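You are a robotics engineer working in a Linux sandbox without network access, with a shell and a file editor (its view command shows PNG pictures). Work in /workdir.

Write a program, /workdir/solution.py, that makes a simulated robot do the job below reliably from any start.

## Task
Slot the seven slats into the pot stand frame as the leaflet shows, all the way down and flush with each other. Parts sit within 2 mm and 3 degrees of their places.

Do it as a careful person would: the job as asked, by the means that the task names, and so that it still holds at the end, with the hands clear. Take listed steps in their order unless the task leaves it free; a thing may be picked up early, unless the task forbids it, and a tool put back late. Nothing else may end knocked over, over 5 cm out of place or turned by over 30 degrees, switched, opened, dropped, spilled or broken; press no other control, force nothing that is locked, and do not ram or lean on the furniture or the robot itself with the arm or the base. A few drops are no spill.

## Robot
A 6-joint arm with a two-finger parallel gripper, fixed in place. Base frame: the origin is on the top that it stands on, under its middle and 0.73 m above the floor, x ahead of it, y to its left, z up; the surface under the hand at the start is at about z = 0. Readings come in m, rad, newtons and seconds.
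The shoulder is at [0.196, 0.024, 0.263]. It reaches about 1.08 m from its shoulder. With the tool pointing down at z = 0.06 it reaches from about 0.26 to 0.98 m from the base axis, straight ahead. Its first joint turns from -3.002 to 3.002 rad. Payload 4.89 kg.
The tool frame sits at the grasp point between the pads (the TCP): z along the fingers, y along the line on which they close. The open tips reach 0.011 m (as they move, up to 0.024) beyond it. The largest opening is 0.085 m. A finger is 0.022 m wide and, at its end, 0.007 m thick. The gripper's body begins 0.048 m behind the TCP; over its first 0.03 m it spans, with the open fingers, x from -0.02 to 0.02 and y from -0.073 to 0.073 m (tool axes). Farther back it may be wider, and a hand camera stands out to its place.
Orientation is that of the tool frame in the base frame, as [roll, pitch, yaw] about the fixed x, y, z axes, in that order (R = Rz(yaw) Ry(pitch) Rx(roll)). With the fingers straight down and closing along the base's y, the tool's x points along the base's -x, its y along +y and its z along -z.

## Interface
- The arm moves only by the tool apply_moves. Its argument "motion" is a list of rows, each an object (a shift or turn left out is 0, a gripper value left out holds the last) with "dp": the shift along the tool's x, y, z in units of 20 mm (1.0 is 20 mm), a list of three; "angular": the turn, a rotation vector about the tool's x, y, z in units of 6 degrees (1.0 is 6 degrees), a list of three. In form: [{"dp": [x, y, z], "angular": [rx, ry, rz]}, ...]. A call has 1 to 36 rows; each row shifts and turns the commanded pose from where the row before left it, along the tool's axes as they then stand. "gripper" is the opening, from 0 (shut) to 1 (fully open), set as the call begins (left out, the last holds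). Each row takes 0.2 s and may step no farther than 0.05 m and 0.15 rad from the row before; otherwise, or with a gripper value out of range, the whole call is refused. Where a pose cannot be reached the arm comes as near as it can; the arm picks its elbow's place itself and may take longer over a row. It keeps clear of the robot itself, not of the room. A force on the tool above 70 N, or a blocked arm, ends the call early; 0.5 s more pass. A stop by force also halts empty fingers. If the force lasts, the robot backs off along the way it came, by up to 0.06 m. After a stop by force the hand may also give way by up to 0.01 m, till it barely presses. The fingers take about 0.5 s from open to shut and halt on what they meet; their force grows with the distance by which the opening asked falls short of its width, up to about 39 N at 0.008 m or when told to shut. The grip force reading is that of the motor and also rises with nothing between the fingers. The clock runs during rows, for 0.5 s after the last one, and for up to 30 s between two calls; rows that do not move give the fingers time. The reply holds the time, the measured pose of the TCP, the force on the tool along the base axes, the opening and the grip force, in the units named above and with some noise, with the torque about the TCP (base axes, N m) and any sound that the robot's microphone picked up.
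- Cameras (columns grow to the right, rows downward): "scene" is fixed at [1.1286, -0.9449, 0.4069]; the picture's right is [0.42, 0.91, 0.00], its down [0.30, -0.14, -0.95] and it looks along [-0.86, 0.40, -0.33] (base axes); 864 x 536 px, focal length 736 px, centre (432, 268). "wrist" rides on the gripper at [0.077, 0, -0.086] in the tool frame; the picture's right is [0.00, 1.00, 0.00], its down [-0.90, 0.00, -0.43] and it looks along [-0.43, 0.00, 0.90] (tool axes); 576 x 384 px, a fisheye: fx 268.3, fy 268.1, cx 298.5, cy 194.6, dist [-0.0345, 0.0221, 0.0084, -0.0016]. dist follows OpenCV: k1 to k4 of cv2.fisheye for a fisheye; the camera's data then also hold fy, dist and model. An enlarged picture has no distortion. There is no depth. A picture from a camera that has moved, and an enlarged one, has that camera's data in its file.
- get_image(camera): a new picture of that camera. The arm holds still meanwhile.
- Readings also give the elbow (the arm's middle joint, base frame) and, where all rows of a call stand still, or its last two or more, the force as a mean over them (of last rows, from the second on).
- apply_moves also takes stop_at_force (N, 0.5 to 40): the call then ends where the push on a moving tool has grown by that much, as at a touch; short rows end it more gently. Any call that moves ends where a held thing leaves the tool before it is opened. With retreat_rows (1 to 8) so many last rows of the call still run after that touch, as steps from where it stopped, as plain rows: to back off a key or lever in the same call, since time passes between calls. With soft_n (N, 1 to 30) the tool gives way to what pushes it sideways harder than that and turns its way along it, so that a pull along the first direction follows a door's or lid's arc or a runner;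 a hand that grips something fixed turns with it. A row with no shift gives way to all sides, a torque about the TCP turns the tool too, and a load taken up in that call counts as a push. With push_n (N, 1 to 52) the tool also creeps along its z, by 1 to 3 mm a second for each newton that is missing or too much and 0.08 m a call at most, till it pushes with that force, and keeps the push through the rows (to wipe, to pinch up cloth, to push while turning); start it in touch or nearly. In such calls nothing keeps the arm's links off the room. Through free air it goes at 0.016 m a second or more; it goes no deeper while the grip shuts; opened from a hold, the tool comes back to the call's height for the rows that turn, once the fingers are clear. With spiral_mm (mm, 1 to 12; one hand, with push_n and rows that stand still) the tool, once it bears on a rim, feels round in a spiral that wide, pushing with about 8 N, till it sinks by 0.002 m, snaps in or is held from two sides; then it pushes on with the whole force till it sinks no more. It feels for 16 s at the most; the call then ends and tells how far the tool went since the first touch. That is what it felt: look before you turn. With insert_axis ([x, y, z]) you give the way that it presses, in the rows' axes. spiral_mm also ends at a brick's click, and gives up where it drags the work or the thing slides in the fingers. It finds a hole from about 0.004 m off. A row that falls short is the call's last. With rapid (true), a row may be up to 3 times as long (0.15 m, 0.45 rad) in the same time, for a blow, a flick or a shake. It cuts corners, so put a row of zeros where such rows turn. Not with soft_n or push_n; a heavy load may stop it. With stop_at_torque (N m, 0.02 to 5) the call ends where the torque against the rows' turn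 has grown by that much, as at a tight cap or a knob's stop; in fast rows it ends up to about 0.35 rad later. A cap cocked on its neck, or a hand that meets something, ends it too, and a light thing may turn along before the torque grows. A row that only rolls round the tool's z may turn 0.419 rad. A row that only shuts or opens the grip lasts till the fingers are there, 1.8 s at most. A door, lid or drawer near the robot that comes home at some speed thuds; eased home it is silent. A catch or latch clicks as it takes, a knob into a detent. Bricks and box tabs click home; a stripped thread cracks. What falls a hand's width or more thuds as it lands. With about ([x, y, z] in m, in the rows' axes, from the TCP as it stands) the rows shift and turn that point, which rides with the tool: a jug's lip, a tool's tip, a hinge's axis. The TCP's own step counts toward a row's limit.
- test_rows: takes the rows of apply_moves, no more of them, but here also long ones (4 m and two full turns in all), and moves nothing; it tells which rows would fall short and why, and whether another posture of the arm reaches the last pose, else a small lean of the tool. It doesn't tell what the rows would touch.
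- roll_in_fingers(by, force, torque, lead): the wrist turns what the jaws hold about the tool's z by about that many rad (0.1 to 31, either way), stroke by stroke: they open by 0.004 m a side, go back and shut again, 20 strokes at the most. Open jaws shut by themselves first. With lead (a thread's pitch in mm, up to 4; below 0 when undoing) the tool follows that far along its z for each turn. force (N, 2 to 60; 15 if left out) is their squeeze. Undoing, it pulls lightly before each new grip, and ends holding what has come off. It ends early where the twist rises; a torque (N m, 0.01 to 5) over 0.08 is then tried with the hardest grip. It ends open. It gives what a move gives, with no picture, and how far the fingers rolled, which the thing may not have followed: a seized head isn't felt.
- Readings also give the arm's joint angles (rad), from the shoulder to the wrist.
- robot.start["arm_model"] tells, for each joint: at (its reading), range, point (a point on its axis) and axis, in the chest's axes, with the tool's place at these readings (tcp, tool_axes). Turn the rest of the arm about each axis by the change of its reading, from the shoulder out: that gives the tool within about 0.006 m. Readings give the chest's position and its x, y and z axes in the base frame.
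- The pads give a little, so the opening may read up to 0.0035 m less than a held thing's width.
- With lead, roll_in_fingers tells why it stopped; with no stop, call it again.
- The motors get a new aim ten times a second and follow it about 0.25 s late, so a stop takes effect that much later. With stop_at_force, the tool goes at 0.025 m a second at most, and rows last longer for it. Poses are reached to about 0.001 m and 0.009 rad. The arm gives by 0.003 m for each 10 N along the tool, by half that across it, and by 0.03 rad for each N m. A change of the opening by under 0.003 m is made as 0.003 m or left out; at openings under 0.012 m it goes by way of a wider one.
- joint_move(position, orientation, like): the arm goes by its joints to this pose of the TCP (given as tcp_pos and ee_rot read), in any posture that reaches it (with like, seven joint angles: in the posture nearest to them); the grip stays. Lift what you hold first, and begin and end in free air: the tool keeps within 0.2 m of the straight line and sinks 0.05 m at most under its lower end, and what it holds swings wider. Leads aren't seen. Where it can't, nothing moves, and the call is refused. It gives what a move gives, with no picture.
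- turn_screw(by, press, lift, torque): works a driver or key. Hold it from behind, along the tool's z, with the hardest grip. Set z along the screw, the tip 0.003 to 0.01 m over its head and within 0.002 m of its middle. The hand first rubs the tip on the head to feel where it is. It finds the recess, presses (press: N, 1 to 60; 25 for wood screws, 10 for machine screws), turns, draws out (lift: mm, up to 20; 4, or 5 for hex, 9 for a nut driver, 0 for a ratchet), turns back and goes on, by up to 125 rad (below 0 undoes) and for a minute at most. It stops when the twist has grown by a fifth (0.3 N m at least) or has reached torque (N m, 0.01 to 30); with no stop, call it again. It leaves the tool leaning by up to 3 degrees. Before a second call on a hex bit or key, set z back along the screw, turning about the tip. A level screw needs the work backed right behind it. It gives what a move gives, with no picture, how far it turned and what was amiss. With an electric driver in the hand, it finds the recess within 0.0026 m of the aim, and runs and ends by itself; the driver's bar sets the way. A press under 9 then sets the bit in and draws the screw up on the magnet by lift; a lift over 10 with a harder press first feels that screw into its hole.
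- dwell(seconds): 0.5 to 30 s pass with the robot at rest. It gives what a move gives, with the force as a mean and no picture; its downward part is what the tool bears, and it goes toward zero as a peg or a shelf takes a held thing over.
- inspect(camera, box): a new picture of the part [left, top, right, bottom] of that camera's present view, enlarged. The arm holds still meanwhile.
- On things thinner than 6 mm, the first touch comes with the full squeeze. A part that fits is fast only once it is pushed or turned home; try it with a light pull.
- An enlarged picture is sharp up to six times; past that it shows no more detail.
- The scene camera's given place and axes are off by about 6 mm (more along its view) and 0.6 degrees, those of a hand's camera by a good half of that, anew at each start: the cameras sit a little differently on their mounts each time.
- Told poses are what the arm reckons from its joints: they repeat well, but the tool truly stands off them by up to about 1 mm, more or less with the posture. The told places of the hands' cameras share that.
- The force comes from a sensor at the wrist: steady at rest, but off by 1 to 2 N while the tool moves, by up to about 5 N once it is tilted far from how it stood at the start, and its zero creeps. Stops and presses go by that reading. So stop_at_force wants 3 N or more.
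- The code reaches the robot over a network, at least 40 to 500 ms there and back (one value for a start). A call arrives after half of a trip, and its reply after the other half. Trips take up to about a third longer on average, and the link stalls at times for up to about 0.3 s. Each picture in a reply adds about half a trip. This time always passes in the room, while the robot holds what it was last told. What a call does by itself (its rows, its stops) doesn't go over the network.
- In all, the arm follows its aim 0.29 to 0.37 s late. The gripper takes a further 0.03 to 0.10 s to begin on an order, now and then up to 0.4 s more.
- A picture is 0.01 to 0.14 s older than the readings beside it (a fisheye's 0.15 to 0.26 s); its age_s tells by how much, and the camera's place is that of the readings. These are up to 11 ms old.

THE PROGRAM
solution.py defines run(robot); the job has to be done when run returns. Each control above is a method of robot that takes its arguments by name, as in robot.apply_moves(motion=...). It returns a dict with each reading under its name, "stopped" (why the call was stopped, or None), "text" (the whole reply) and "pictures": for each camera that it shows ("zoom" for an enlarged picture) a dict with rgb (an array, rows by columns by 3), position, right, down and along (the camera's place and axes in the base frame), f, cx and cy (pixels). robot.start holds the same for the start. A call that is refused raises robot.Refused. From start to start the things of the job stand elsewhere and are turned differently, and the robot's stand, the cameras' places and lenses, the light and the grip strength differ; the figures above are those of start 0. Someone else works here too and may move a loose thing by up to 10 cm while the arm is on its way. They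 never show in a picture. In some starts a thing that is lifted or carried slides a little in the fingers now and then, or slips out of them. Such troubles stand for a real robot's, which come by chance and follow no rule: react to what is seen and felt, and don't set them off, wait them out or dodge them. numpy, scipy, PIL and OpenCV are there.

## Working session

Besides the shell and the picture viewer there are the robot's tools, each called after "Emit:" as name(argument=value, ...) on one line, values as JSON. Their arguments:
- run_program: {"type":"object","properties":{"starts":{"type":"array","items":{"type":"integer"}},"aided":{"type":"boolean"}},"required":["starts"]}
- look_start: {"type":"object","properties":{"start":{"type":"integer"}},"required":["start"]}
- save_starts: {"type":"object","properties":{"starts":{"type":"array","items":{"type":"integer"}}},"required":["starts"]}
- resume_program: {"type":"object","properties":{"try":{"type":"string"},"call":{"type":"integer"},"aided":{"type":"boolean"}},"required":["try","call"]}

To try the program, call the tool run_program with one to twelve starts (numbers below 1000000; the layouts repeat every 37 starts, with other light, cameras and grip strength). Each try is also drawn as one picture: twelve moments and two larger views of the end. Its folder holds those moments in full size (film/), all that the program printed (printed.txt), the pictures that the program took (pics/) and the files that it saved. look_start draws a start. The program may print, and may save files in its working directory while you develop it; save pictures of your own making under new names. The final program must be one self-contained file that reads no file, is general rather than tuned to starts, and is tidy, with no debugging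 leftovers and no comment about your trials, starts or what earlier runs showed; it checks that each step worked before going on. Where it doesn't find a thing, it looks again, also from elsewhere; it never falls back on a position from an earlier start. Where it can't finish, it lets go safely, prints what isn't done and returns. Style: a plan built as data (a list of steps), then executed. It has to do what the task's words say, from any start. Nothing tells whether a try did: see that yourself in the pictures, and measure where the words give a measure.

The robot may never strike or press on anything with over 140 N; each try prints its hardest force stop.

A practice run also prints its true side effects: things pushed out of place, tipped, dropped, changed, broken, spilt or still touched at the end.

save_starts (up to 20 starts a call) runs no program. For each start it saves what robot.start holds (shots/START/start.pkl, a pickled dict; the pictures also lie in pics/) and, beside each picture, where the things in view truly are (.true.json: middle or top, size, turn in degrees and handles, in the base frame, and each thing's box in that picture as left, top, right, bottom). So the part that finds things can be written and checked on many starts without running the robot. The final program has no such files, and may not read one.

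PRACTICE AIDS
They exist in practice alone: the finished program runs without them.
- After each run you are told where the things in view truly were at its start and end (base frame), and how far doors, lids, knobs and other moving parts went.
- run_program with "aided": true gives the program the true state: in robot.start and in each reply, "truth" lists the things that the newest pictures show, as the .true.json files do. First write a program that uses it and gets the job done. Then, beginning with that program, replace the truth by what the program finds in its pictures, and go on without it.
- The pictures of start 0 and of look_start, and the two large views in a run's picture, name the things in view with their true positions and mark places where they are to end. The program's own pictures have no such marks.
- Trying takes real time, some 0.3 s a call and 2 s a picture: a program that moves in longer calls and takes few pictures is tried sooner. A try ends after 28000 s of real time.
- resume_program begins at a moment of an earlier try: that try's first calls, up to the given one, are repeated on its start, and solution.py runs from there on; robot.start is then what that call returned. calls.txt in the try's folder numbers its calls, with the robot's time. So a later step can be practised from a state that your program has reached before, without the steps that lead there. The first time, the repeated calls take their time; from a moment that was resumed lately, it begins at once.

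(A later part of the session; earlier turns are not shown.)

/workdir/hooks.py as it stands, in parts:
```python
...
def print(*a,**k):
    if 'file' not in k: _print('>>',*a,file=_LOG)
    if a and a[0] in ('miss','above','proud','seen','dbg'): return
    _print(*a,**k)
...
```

Emit:
run_program(starts=[171,172,173,174,175,176,177,178,179,180,181,182])

```text
start 171: the program ran to its end; ended at 514 s after 197 calls; force stops 0; side effects: none; picture: runs/045_start171/film.png
truly, at the start (base frame, m): pot stand frame middle [0.32, -0.698, 0.01], turned 140.0 degrees; long pale slat middle [0.492, -0.83, 0.01], turned -132.0 degrees; long red slat middle [0.455, -0.769, 0.01], turned -118.0 degrees; long pale slat middle [0.567, -0.811, 0.01], turned -136.0 degrees; short red slat middle [0.393, -0.484, 0.01], turned -122.0 degrees; short pale slat middle [0.141, -0.616, 0.01], turned 130.0 degrees; short pale slat middle [0.193, -0.575, 0.01], turned -18.0 degrees; short red slat middle [0.495, -0.507, 0.01], turned 77.0 degrees; blue network plug middle [0.181, -0.362, 0.007], turned -135.0 degrees
truly, at the end (base frame, m): pot stand frame middle [0.32, -0.698, 0.01], turned 140.0 degrees; long pale slat middle [0.297, -0.726, 0.018], turned -40.0 degrees; long red slat middle [0.32, -0.698, 0.018], turned -40.0 degrees; long pale slat middle [0.342, -0.67, 0.018], turned -40.0 degrees; short red slat middle [0.278, -0.664, 0.018], turned -130.0 degrees; short pale slat middle [0.334, -0.709, 0.018], turned 50.0 degrees; short pale slat middle [0.306, -0.686, 0.018], turned -130.0 degrees; short red slat middle [0.361, -0.733, 0.018], turned 50.0 degrees; pot stand leaflet middle [0.176, -0.854, 0.133], turned 138.0 degrees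; yellow network plug middle [0.099, -0.458, 0.007], turned -135.0 degrees; blue network plug middle [0.181, -0.362, 0.007], turned -135.0 degrees
truly, parts that move: safe three key slides from 0 (shut) to 2 (open) mm: -0 at the start, -0 to -0 on the way, -0 at the end
slot in the first long pale slat: the slat is no longer where it was
All seven slats are in the frame, pressed home and flush.

start 172: the program ran to its end; ended at 388 s after 181 calls; force stops 0; side effects: none; picture: runs/045_start172/film.png
truly, at the start (base frame, m): pot stand frame middle [0.344, -0.674, 0.01], turned 45.0 degrees; long pale slat middle [0.513, -0.788, 0.01], turned 36.0 degrees; long red slat middle [0.492, -0.52, 0.01], turned -82.0 degrees; long pale slat middle [0.587, -0.806, 0.01], turned -139.0 degrees; short red slat middle [0.377, -0.378, 0.01], turned -57.0 degrees; short pale slat middle [0.497, -0.735, 0.01], turned -138.0 degrees; short pale slat middle [0.236, -0.547, 0.01], turned 13.0 degrees; short red slat middle [0.46, -0.608, 0.01], turned 126.0 degrees; blue network plug middle [0.216, -0.326, 0.007], turned -135.0 degrees; yellow network plug middle [0.134, -0.422, 0.007], turned -135.0 degrees; black round plug middle [0.111, -0.281, 0.007], turned -135.0 degrees; white usb plug middle [0.053, -0.282, 0.007], turned -135.0 degrees
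truly, at the end (base frame, m): pot stand frame middle [0.346, -0.676, 0.01], turned 45.0 degrees; long pale slat middle [0.32, -0.651, 0.018], turned 45.0 degrees; long red slat middle [0.346, -0.676, 0.018], turned -135.0 degrees; long pale slat middle [0.371, -0.701, 0.018], turned -135.0 degrees; short red slat middle [0.384, -0.638, 0.018], turned -45.0 degrees; short pale slat middle [0.333, -0.689, 0.018], turned -45.0 degrees; short pale slat middle [0.359, -0.663, 0.018], turned -45.0 degrees; short red slat middle [0.308, -0.714, 0.018], turned 135.0 degrees; pot stand leaflet middle [0.217, -0.88, 0.133], turned 136.0 degrees; yellow network plug middle [0.134, -0.422, 0.007], turned -135.0 degrees; blue network plug middle [0.216, -0.326, 0.007], turned -135.0 degrees
truly, parts that move: safe three key slides from 0 (shut) to 2 (open) mm: -0 at the start, -0 to -0 on the way, -0 at the end
All seven slats are in the frame, pressed home and flush.

start 173: the program ran to its end; ended at 428 s after 199 calls; force stops 0; side effects: none; picture: runs/045_start173/film.png
truly, at the start (base frame, m): pot stand frame middle [0.315, -0.654, 0.01], turned -153.0 degrees; long pale slat middle [0.455, -0.782, 0.01], turned 44.0 degrees; long red slat middle [0.434, -0.742, 0.01], turned -132.0 degrees; long pale slat middle [0.567, -0.522, 0.01], turned 139.0 degrees; short red slat middle [0.371, -0.339, 0.01], turned -133.0 degrees; short pale slat middle [0.23, -0.531, 0.01], turned -112.0 degrees; short pale slat middle [0.223, -0.443, 0.01], turned 32.0 degrees; short red slat middle [0.424, -0.442, 0.01], turned 178.0 degrees; pot stand leaflet middle [0.169, -0.84, 0.133], turned 136.0 degrees; yellow network plug middle [0.099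, -0.387, 0.007], turned -135.0 degrees; blue network plug middle [0.181, -0.291, 0.007], turned -135.0 degrees; black round plug middle [0.075, -0.245, 0.007], turned -135.0 degrees
truly, at the end (base frame, m): pot stand frame middle [0.314, -0.656, 0.01], turned -153.0 degrees; long pale slat middle [0.33, -0.688, 0.018], turned 27.0 degrees; long red slat middle [0.314, -0.656, 0.018], turned -153.0 degrees; long pale slat middle [0.298, -0.624, 0.018], turned 27.0 degrees; short red slat middle [0.363, -0.632, 0.018], turned -63.0 degrees; short pale slat middle [0.298, -0.664, 0.018], turned -63.0 degrees; short pale slat middle [0.33, -0.648, 0.018], turned 117.0 degrees; short red slat middle [0.266, -0.68, 0.018], turned 117.0 degrees; pot stand leaflet middle [0.169, -0.84, 0.133], turned 136.0 degrees; yellow network plug middle [0.099, -0.387, 0.007], turned -135.0 degrees
slot in the second long pale slat: the slat is no longer where it was
All seven slats are in the frame, pressed home and flush.

start 174: the program ran to its end; ended at 419 s after 182 calls; force stops 0; side effects: none; picture: runs/045_start174/film.png
truly, at the start (base frame, m): pot stand frame middle [0.376, -0.523, 0.01], turned -131.0 degrees; long pale slat middle [0.373, -0.78, 0.01], turned -137.0 degrees; long red slat middle [0.306, -0.748, 0.01], turned -151.0 degrees; long pale slat middle [0.51, -0.733, 0.01], turned -131.0 degrees; short red slat middle [0.123, -0.648, 0.01], turned -132.0 degrees; short pale slat middle [0.109, -0.579, 0.01], turned -132.0 degrees; short pale slat middle [0.158, -0.416, 0.01], turned 133.0 degrees; short red slat middle [0.081, -0.503, 0.01], turned -144.0 degrees; blue network plug middle [0.075, -0.326, 0.007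], turned -135.0 degrees
truly, at the end (base frame, m): pot stand frame middle [0.376, -0.523, 0.01], turned -131.0 degrees; long pale slat middle [0.404, -0.547, 0.018], turned -131.0 degrees; long red slat middle [0.376, -0.524, 0.018], turned -131.0 degrees; long pale slat middle [0.349, -0.5, 0.018], turned -131.0 degrees; short red slat middle [0.412, -0.483, 0.018], turned -41.0 degrees; short pale slat middle [0.388, -0.51, 0.018], turned -41.0 degrees; short pale slat middle [0.365, -0.537, 0.018], turned 139.0 degrees; short red slat middle [0.341, -0.564, 0.018], turned -41.0 degrees; blue network plug middle [0.075, -0.326, 0.007], turned -135.0 degrees
truly, parts that move: safe three key slides from 0 (shut) to 2 (open) mm: -0 at the start, -0 to -0 on the way, -0 at the end; safe two key slides from 0 (shut) to 2 (open) mm: -0 at the start, -0 to -0 on the way, -0 at the end; safe one key slides from 0 (shut) to 2 (open) mm: -0 at the start, -0 to -0 on the way, -0 at the end; safe six key slides from 0 (shut) to 2 (open) mm: -0 at the start, -0 to -0 on the way, -0 at the end; safe five key slides from 0 (shut) to 2 (open) mm: -0 at the start, -0 to -0 on the way, -0 at the end
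All seven slats are in the frame, pressed home and flush.

start 175: the program ran to its end; ended at 422 s after 185 calls; force stops 0; side effects: none; picture: runs/045_start175/film.png
truly, at the start (base frame, m): pot stand frame middle [0.383, -0.738, 0.01], turned -101.0 degrees; long pale slat middle [0.637, -0.719, 0.01], turned 117.0 degrees; long red slat middle [0.57, -0.602, 0.01], turned -130.0 degrees; long pale slat middle [0.531, -0.907, 0.01], turned -141.0 degrees; short red slat middle [0.449, -0.435, 0.01], turned -98.0 degrees; short pale slat middle [0.318, -0.567, 0.01], turned 61.0 degrees; short pale slat middle [0.474, -0.525, 0.01], turned 34.0 degrees; short red slat middle [0.527, -0.546, 0.01], turned 51.0 degrees; blue network plug middle [0.251, -0.362, 0.007], turned -135.0 degrees; black round plug middle [0.146, -0.316, 0.007], turned -135.0 degrees; yellow network plug middle [0.169, -0.458, 0.007], turned -135.0 degrees; white usb plug middle [0.088, -0.317, 0.007], turned -135.0 degrees
truly, at the end (base frame, m): pot stand frame middle [0.383, -0.738, 0.01], turned -101.0 degrees; long pale slat middle [0.348, -0.731, 0.018], turned 79.0 degrees; long red slat middle [0.383, -0.738, 0.018], turned -101.0 degrees; long pale slat middle [0.418, -0.745, 0.018], turned -101.0 degrees; short red slat middle [0.373, -0.791, 0.018], turned -11.0 degrees; short pale slat middle [0.386, -0.72, 0.018], turned 169.0 degrees; short pale slat middle [0.379, -0.756, 0.018], turned -11.0 degrees; short red slat middle [0.393, -0.685, 0.018], turned 169.0 degrees; pot stand leaflet middle [0.217, -0.901, 0.133], turned 135.0 degrees; yellow network plug middle [0.169, -0.458, 0.007], turned -135.0 degrees
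All seven slats are in the frame, pressed home and flush.

start 176: the program ran to its end; ended at 396 s after 196 calls; force stops 0; side effects: none; picture: runs/045_start176/film.png
truly, at the start (base frame, m): pot stand frame middle [0.223, -0.725, 0.01], turned 50.0 degrees; long pale slat middle [0.359, -0.831, 0.01], turned -121.0 degrees; long red slat middle [0.336, -0.782, 0.01], turned -135.0 degrees; long pale slat middle [0.325, -0.629, 0.01], turned -40.0 degrees; short red slat middle [0.046, -0.602, 0.01], turned -42.0 degrees; short pale slat middle [0.196, -0.553, 0.01], turned -137.0 degrees; short pale slat middle [0.441, -0.576, 0.01], turned -84.0 degrees; short red slat middle [0.398, -0.632, 0.01], turned -46.0 degrees; pot stand leaflet middle [0.041, -0.867, 0.133], turned 135.0 degrees; wiring chart middle [-0.37, -0.455, 0.133], turned 135.0 degrees; yellow network plug middle [-0.007, -0.422, 0.007], turned -135.0 degrees
truly, at the end (base frame, m): pot stand frame middle [0.223, -0.725, 0.01], turned 50.0 degrees; long pale slat middle [0.251, -0.749, 0.018], turned -130.0 degrees; long red slat middle [0.224, -0.725, 0.018], turned -130.0 degrees; long pale slat middle [0.196, -0.702, 0.018], turned -130.0 degrees; short red slat middle [0.258, -0.684, 0.018], turned -40.0 degrees; short pale slat middle [0.235, -0.711, 0.018], turned -40.0 degrees; short pale slat middle [0.212, -0.739, 0.018], turned -40.0 degrees; short red slat middle [0.188, -0.766, 0.018], turned -40.0 degrees; pot stand leaflet middle [0.041, -0.867, 0.133], turned 135.0 degrees; yellow network plug middle [-0.007, -0.422, 0.007], turned -135.0 degrees
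slot in the second long pale slat: the slat slipped out of the fingers
All seven slats are in the frame, pressed home and flush.

start 177: the program ran to its end; ended at 441 s after 180 calls; force stops 0; side effects: none; picture: runs/045_start177/film.png
truly, at the start (base frame, m): pot stand frame middle [0.336, -0.62, 0.01], turned 133.0 degrees; long pale slat middle [0.398, -0.772, 0.01], turned -148.0 degrees; long red slat middle [0.439, -0.514, 0.01], turned 148.0 degrees; long pale slat middle [0.568, -0.522, 0.01], turned -59.0 degrees; short red slat middle [0.393, -0.375, 0.01], turned 34.0 degrees; short pale slat middle [0.211, -0.697, 0.01], turned 132.0 degrees; short pale slat middle [0.214, -0.413, 0.01], turned 59.0 degrees; short red slat middle [0.093, -0.535, 0.01], turned -167.0 degrees; blue network plug middle [0.181, -0.291, 0.007], turned -135.0 degrees
truly, at the end (base frame, m): pot stand frame middle [0.337, -0.62, 0.01], turned 133.0 degrees; long pale slat middle [0.31, -0.645, 0.018], turned -47.0 degrees; long red slat middle [0.337, -0.62, 0.018], turned 133.0 degrees; long pale slat middle [0.363, -0.596, 0.018], turned -47.0 degrees; short red slat middle [0.3, -0.581, 0.018], turned -137.0 degrees; short pale slat middle [0.349, -0.633, 0.018], turned 43.0 degrees; short pale slat middle [0.324, -0.607, 0.018], turned 43.0 degrees; short red slat middle [0.373, -0.66, 0.018], turned -137.0 degrees; pot stand leaflet middle [0.149, -0.832, 0.133], turned 135.0 degrees; yellow network plug middle [0.099, -0.387, 0.007], turned -135.0 degrees; blue network plug middle [0.181, -0.291, 0.007], turned -135.0 degrees
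All seven slats are in the frame, pressed home and flush.

start 178: the program ran to its end; ended at 381 s after 183 calls; force stops 0; side effects: none; picture: runs/045_start178/film.png
truly, at the start (base frame, m): pot stand frame middle [0.252, -0.721, 0.01], turned 122.0 degrees; long pale slat middle [0.424, -0.895, 0.01], turned -135.0 degrees; long red slat middle [0.336, -0.835, 0.01], turned -138.0 degrees; long pale slat middle [0.493, -0.776, 0.01], turned -65.0 degrees; short red slat middle [0.27, -0.449, 0.01], turned -57.0 degrees; short pale slat middle [0.159, -0.573, 0.01], turned -96.0 degrees; short pale slat middle [0.067, -0.648, 0.01], turned -15.0 degrees; short red slat middle [0.367, -0.583, 0.01], turned 159.0 degrees; blue network plug middle [0.11, -0.362, 0.007], turned -135.0 degrees; yellow network plug middle [0.028, -0.458, 0.007], turned -135.0 degrees; black round plug middle [0.005, -0.316, 0.007], turned -135.0 degrees
truly, at the end (base frame, m): pot stand frame middle [0.253, -0.723, 0.01], turned 122.0 degrees; long pale slat middle [0.223, -0.742, 0.018], turned -58.0 degrees; long red slat middle [0.253, -0.723, 0.018], turned -58.0 degrees; long pale slat middle [0.284, -0.704, 0.018], turned -58.0 degrees; short red slat middle [0.282, -0.769, 0.018], turned -148.0 degrees; short pale slat middle [0.244, -0.708, 0.018], turned -148.0 degrees; short pale slat middle [0.263, -0.739, 0.018], turned -148.0 degrees; short red slat middle [0.225, -0.678, 0.018], turned 32.0 degrees; pot stand leaflet middle [0.058, -0.892, 0.133], turned 134.0 degrees; yellow network plug middle [0.028, -0.458, 0.007], turned -135.0 degrees
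All seven slats are in the frame, pressed home and flush.

start 179: the program ran to its end; ended at 407 s after 182 calls; force stops 0; side effects: none; picture: runs/045_start179/film.png
truly, at the start (base frame, m): pot stand frame middle [0.268, -0.756, 0.01], turned 159.0 degrees; long pale slat middle [0.49, -0.8, 0.01], turned -128.0 degrees; long red slat middle [0.437, -0.61, 0.01], turned -124.0 degrees; long pale slat middle [0.54, -0.832, 0.01], turned 42.0 degrees; short red slat middle [0.166, -0.514, 0.01], turned 143.0 degrees; short pale slat middle [0.508, -0.648, 0.01], turned 26.0 degrees; short pale slat middle [0.275, -0.57, 0.01], turned -45.0 degrees; short red slat middle [0.373, -0.505, 0.01], turned 121.0 degrees; yellow network plug middle [0.063, -0.493, 0.007], turned -135.0 degrees; blue network plug middle [0.145, -0.397, 0.007], turned -135.0 degrees; pot stand leaflet middle [0.094, -0.916, 0.133], turned 133.0 degrees; black round plug middle [0.04, -0.351, 0.007], turned -135.0 degrees; white usb plug middle [-0.018, -0.352, 0.007], turned -135.0 degrees
truly, at the end (base frame, m): pot stand frame middle [0.268, -0.756, 0.01], turned 159.0 degrees; long pale slat middle [0.255, -0.79, 0.018], turned -21.0 degrees; long red slat middle [0.267, -0.756, 0.018], turned -21.0 degrees; long pale slat middle [0.28, -0.723, 0.018], turned 159.0 degrees; short red slat middle [0.318, -0.776, 0.018], turned 69.0 degrees; short pale slat middle [0.284, -0.763, 0.018], turned -111.0 degrees; short pale slat middle [0.251, -0.75, 0.018], turned -111.0 degrees; short red slat middle [0.217, -0.737, 0.018], turned 69.0 degrees; pot stand leaflet middle [0.094, -0.916, 0.133], turned 133.0 degrees; yellow network plug middle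 [0.063, -0.493, 0.007], turned -135.0 degrees; blue network plug middle [0.145, -0.397, 0.007], turned -135.0 degrees
truly, parts that move: safe three key slides from 0 (shut) to 2 (open) mm: -0 at the start, -0 to -0 on the way, -0 at the end; safe two key slides from 0 (shut) to 2 (open) mm: -0 at the start, -0 to -0 on the way, -0 at the end
All seven slats are in the frame, pressed home and flush.

start 180: the program ran to its end; ended at 409 s after 187 calls; force stops 0; side effects: none; picture: runs/045_start180/film.png
truly, at the start (base frame, m): pot stand frame middle [0.273, -0.739, 0.01], turned -40.0 degrees; long pale slat middle [0.425, -0.91, 0.01], turned 52.0 degrees; long red slat middle [0.419, -0.723, 0.01], turned 141.0 degrees; long pale slat middle [0.586, -0.795, 0.01], turned 37.0 degrees; short red slat middle [0.268, -0.527, 0.01], turned -55.0 degrees; short pale slat middle [0.437, -0.548, 0.01], turned 132.0 degrees; short pale slat middle [0.155, -0.588, 0.01], turned -102.0 degrees; short red slat middle [0.392, -0.626, 0.01], turned -43.0 degrees; blue network plug middle [0.181, -0.432, 0.007], turned -135.0 degrees; black round plug middle [0.075, -0.387, 0.007], turned -135.0 degrees; yellow network plug middle [0.099, -0.529, 0.007], turned -135.0 degrees; white usb plug middle [0.017, -0.388, 0.007], turned -135.0 degrees
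truly, at the end (base frame, m): pot stand frame middle [0.273, -0.739, 0.01], turned -40.0 degrees; long pale slat middle [0.297, -0.711, 0.018], turned 140.0 degrees; long red slat middle [0.274, -0.739, 0.018], turned 140.0 degrees; long pale slat middle [0.25, -0.766, 0.018], turned 140.0 degrees; short red slat middle [0.232, -0.704, 0.018], turned -130.0 degrees; short pale slat middle [0.287, -0.751, 0.018], turned 50.0 degrees; short pale slat middle [0.26, -0.727, 0.018], turned -130.0 degrees; short red slat middle [0.315, -0.774, 0.018], turned -130.0 degrees; pot stand leaflet middle [0.144, -0.972, 0.133], turned 137.0 degrees; yellow network plug middle [0.099, -0.529, 0.007], turned -135.0 degrees; blue network plug middle [0.181, -0.432, 0.007], turned -135.0 degrees
All seven slats are in the frame, pressed home and flush.

start 181: the program ran to its end; ended at 791 s after 325 calls; force stops 0; side effects: none; picture: runs/045_start181/film.png
truly, at the start (base frame, m): pot stand frame middle [0.372, -0.727, 0.01], turned 143.0 degrees; long pale slat middle [0.588, -0.563, 0.01], turned -75.0 degrees; long red slat middle [0.525, -0.772, 0.01], turned -138.0 degrees; long pale slat middle [0.561, -0.843, 0.01], turned -113.0 degrees; short red slat middle [0.364, -0.382, 0.01], turned 140.0 degrees; short pale slat middle [0.494, -0.624, 0.01], turned 105.0 degrees; short pale slat middle [0.275, -0.494, 0.01], turned -139.0 degrees; short red slat middle [0.326, -0.551, 0.01], turned 39.0 degrees; yellow network plug middle [0.169, -0.458, 0.007], turned -135.0 degrees; white usb plug middle [0.088, -0.317, 0.007], turned -135.0 degrees; black round plug middle [0.146, -0.316, 0.007], turned -135.0 degrees; wiring chart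 middle [-0.194, -0.491, 0.133], turned 135.0 degrees; blue network plug middle [0.251, -0.362, 0.007], turned -135.0 degrees
truly, at the end (base frame, m): pot stand frame middle [0.373, -0.728, 0.01], turned 143.0 degrees; long pale slat middle [0.394, -0.699, 0.018], turned -37.0 degrees; long red slat middle [0.373, -0.728, 0.018], turned -37.0 degrees; long pale slat middle [0.351, -0.757, 0.018], turned -37.0 degrees; short red slat middle [0.329, -0.696, 0.018], turned 53.0 degrees; short pale slat middle [0.387, -0.739, 0.018], turned 53.0 degrees; short pale slat middle [0.358, -0.717, 0.018], turned -127.0 degrees; short red slat middle [0.416, -0.76, 0.018], turned 53.0 degrees; pot stand leaflet middle [0.21, -0.897, 0.133], turned 136.0 degrees; yellow network plug middle [0.169, -0.458, 0.007], turned -135.0 degrees; blue network plug middle [0.251, -0.362, 0.007], turned -135.0 degrees
slot in the first long pale slat: the slat slipped out of the fingers
slot in the first long pale slat: the slat is no longer where it was
slot in the first long pale slat: the slat slipped out of the fingers
All seven slats are in the frame, pressed home and flush.

start 182: the program ran to its end; ended at 365 s after 180 calls; force stops 0; side effects: none; picture: runs/045_start182/film.png
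truly, at the start (base frame, m): pot stand frame middle [0.32, -0.593, 0.01], turned 141.0 degrees; long pale slat middle [0.436, -0.718, 0.01], turned -138.0 degrees; long red slat middle [0.406, -0.692, 0.01], turned -131.0 degrees; long pale slat middle [0.438, -0.807, 0.01], turned -137.0 degrees; short red slat middle [0.191, -0.484, 0.01], turned -160.0 degrees; short pale slat middle [0.311, -0.344, 0.01], turned 179.0 degrees; short pale slat middle [0.222, -0.302, 0.01], turned -153.0 degrees; short red slat middle [0.479, -0.49, 0.01], turned -94.0 degrees; pot stand leaflet middle [0.059, -0.734, 0.133], turned 137.0 degrees; yellow network plug middle [0.063, -0.352, 0.007], turned -135.0 degrees
truly, at the end (base frame, m): pot stand frame middle [0.32, -0.593, 0.01], turned 141.0 degrees; long pale slat middle [0.298, -0.621, 0.018], turned -39.0 degrees; long red slat middle [0.32, -0.593, 0.018], turned -39.0 degrees; long pale slat middle [0.342, -0.565, 0.018], turned -39.0 degrees; short red slat middle [0.278, -0.56, 0.018], turned -128.0 degrees; short pale slat middle [0.334, -0.604, 0.018], turned 51.0 degrees; short pale slat middle [0.306, -0.582, 0.018], turned 51.0 degrees; short red slat middle [0.362, -0.627, 0.018], turned -128.0 degrees; pot stand leaflet middle [0.059, -0.734, 0.133], turned 137.0 degrees; yellow network plug middle [0.063, -0.352, 0.007], turned -135.0 degrees; blue network plug middle [0.145, -0.256, 0.007], turned -135.0 degrees
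All seven slats are in the frame, pressed home and flush.
```

```bash
cd /workdir && python3 - <<'E'
import numpy as np
# frame, long pale, long red, long pale, short red, short pale, short pale, short red: true x, y (mm), turn; every slat's z was 18 mm
R={171:[(320,-698,140),(297,-726,-40),(320,-698,-40),(342,-670,-40),(278,-664,-130),(334,-709,50),(306,-686,-130),(361,-733,50)],
172:[(346,-676,45),(320,-651,45),(346,-676,-135),(371,-701,-135),(384,-638,-45),(333,-689,-45),(359,-663,-45),(308,-714,135)],
173:[(314,-656,-153),(330,-688,27),(314,-656,-153),(298,-624,27),(363,-632,-63),(298,-664,-63),(330,-648,117),(266,-680,117)],
174:[(376,-523,-131),(404,-547,-131),(376,-524,-131),(349,-500,-131),(412,-483,-41),(388,-510,-41),(365,-537,139),(341,-564,-41)],
175:[(383,-738,-101),(348,-731,79),(383,-738,-101),(418,-745,-101),(373,-791,-11),(386,-720,169),(379,-756,-11),(393,-685,169)],
176:[(223,-725,50),(251,-749,-130),(224,-725,-130),(196,-702,-130),(258,-684,-40),(235,-711,-40),(212,-739,-40),(188,-766,-40)],
177:[(337,-620,133),(310,-645,-47),(337,-620,133),(363,-596,-47),(300,-581,-137),(349,-633,43),(324,-607,43),(373,-660,-137)],
178:[(253,-723,122),(223,-742,-58),(253,-723,-58),(284,-704,-58),(282,-769,-148),(244,-708,-148),(263,-739,-148),(225,-678,32)],
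179:[(268,-756,159),(255,-790,-21),(267,-756,-21),(280,-723,159),(318,-776,69),(284,-763,-111),(251,-750,-111),(217,-737,69)],
180:[(273,-739,-40),(297,-711,140),(274,-739,140),(250,-766,140),(232,-704,-130),(287,-751,50),(260,-727,-130),(315,-774,-130)],
181:[(373,-728,143),(394,-699,-37),(373,-728,-37),(351,-757,-37),(329,-696,53),(387,-739,53),(358,-717,-127),(416,-760,53)],
182:[(320,-593,141),(298,-621,-39),(320,-593,-39),(342,-565,-39),(278,-560,-128),(334,-604,51),(306,-582,51),(362,-627,-128)]}
seat=[(0,36,0),(0,0,0),(0,36,0),(54,0,90),(18,0,90),(18,0,90),(54,0,90)]
for s,(f,*L) in R.items():
    a=np.radians(f[2]); M=np.array([[np.cos(a),np.sin(a)],[-np.sin(a),np.cos(a)]])
    P=[M@(np.array(l[:2])-f[:2]) for l in L]
    d=max(np.linalg.norm(np.abs(p)-t[:2]) for p,t in zip(P,seat))
    r=max(abs((l[2]-f[2]-t[2]+90)%180-90) for l,t in zip(L,seat))
    print(s,'worst offset %.1f mm, worst turn %d deg'%(d,r),'| pairs on opposite sides:',P[0][1]*P[2][1]<0 and P[3][0]*P[6][0]<0 and P[4][0]*P[5][0]<0)
E
md5sum solution.py runs/045_start181/solution.py
```

```text
171 worst offset 1.2 mm, worst turn 0 deg | pairs on opposite sides: True
172 worst offset 0.7 mm, worst turn 0 deg | pairs on opposite sides: True
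173 worst offset 1.0 mm, worst turn 0 deg | pairs on opposite sides: True
174 worst offset 1.0 mm, worst turn 0 deg | pairs on opposite sides: True
175 worst offset 0.7 mm, worst turn 0 deg | pairs on opposite sides: True
176 worst offset 1.0 mm, worst turn 0 deg | pairs on opposite sides: True
177 worst offset 1.0 mm, worst turn 0 deg | pairs on opposite sides: True
178 worst offset 1.0 mm, worst turn 0 deg | pairs on opposite sides: True
179 worst offset 1.1 mm, worst turn 0 deg | pairs on opposite sides: True
180 worst offset 1.0 mm, worst turn 0 deg | pairs on opposite sides: True
181 worst offset 1.0 mm, worst turn 0 deg | pairs on opposite sides: True
182 worst offset 1.0 mm, worst turn 1 deg | pairs on opposite sides: True
bbcab7cd6694cc34ec29fcd246a9f80a  solution.py
bbcab7cd6694cc34ec29fcd246a9f80a  runs/045_start181/solution.py
```

View /workdir/runs/045_start181/film.png

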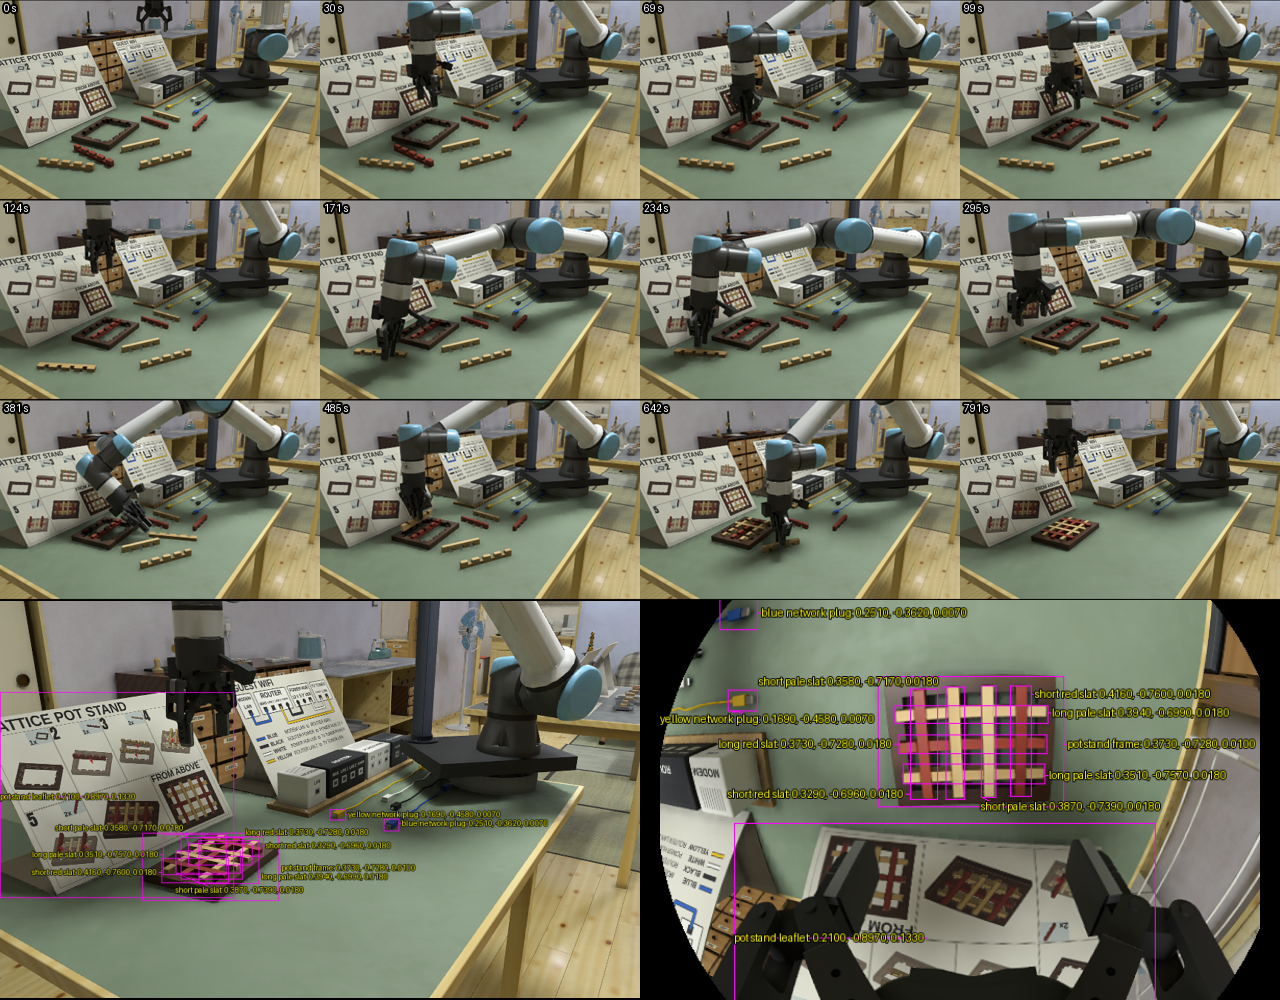

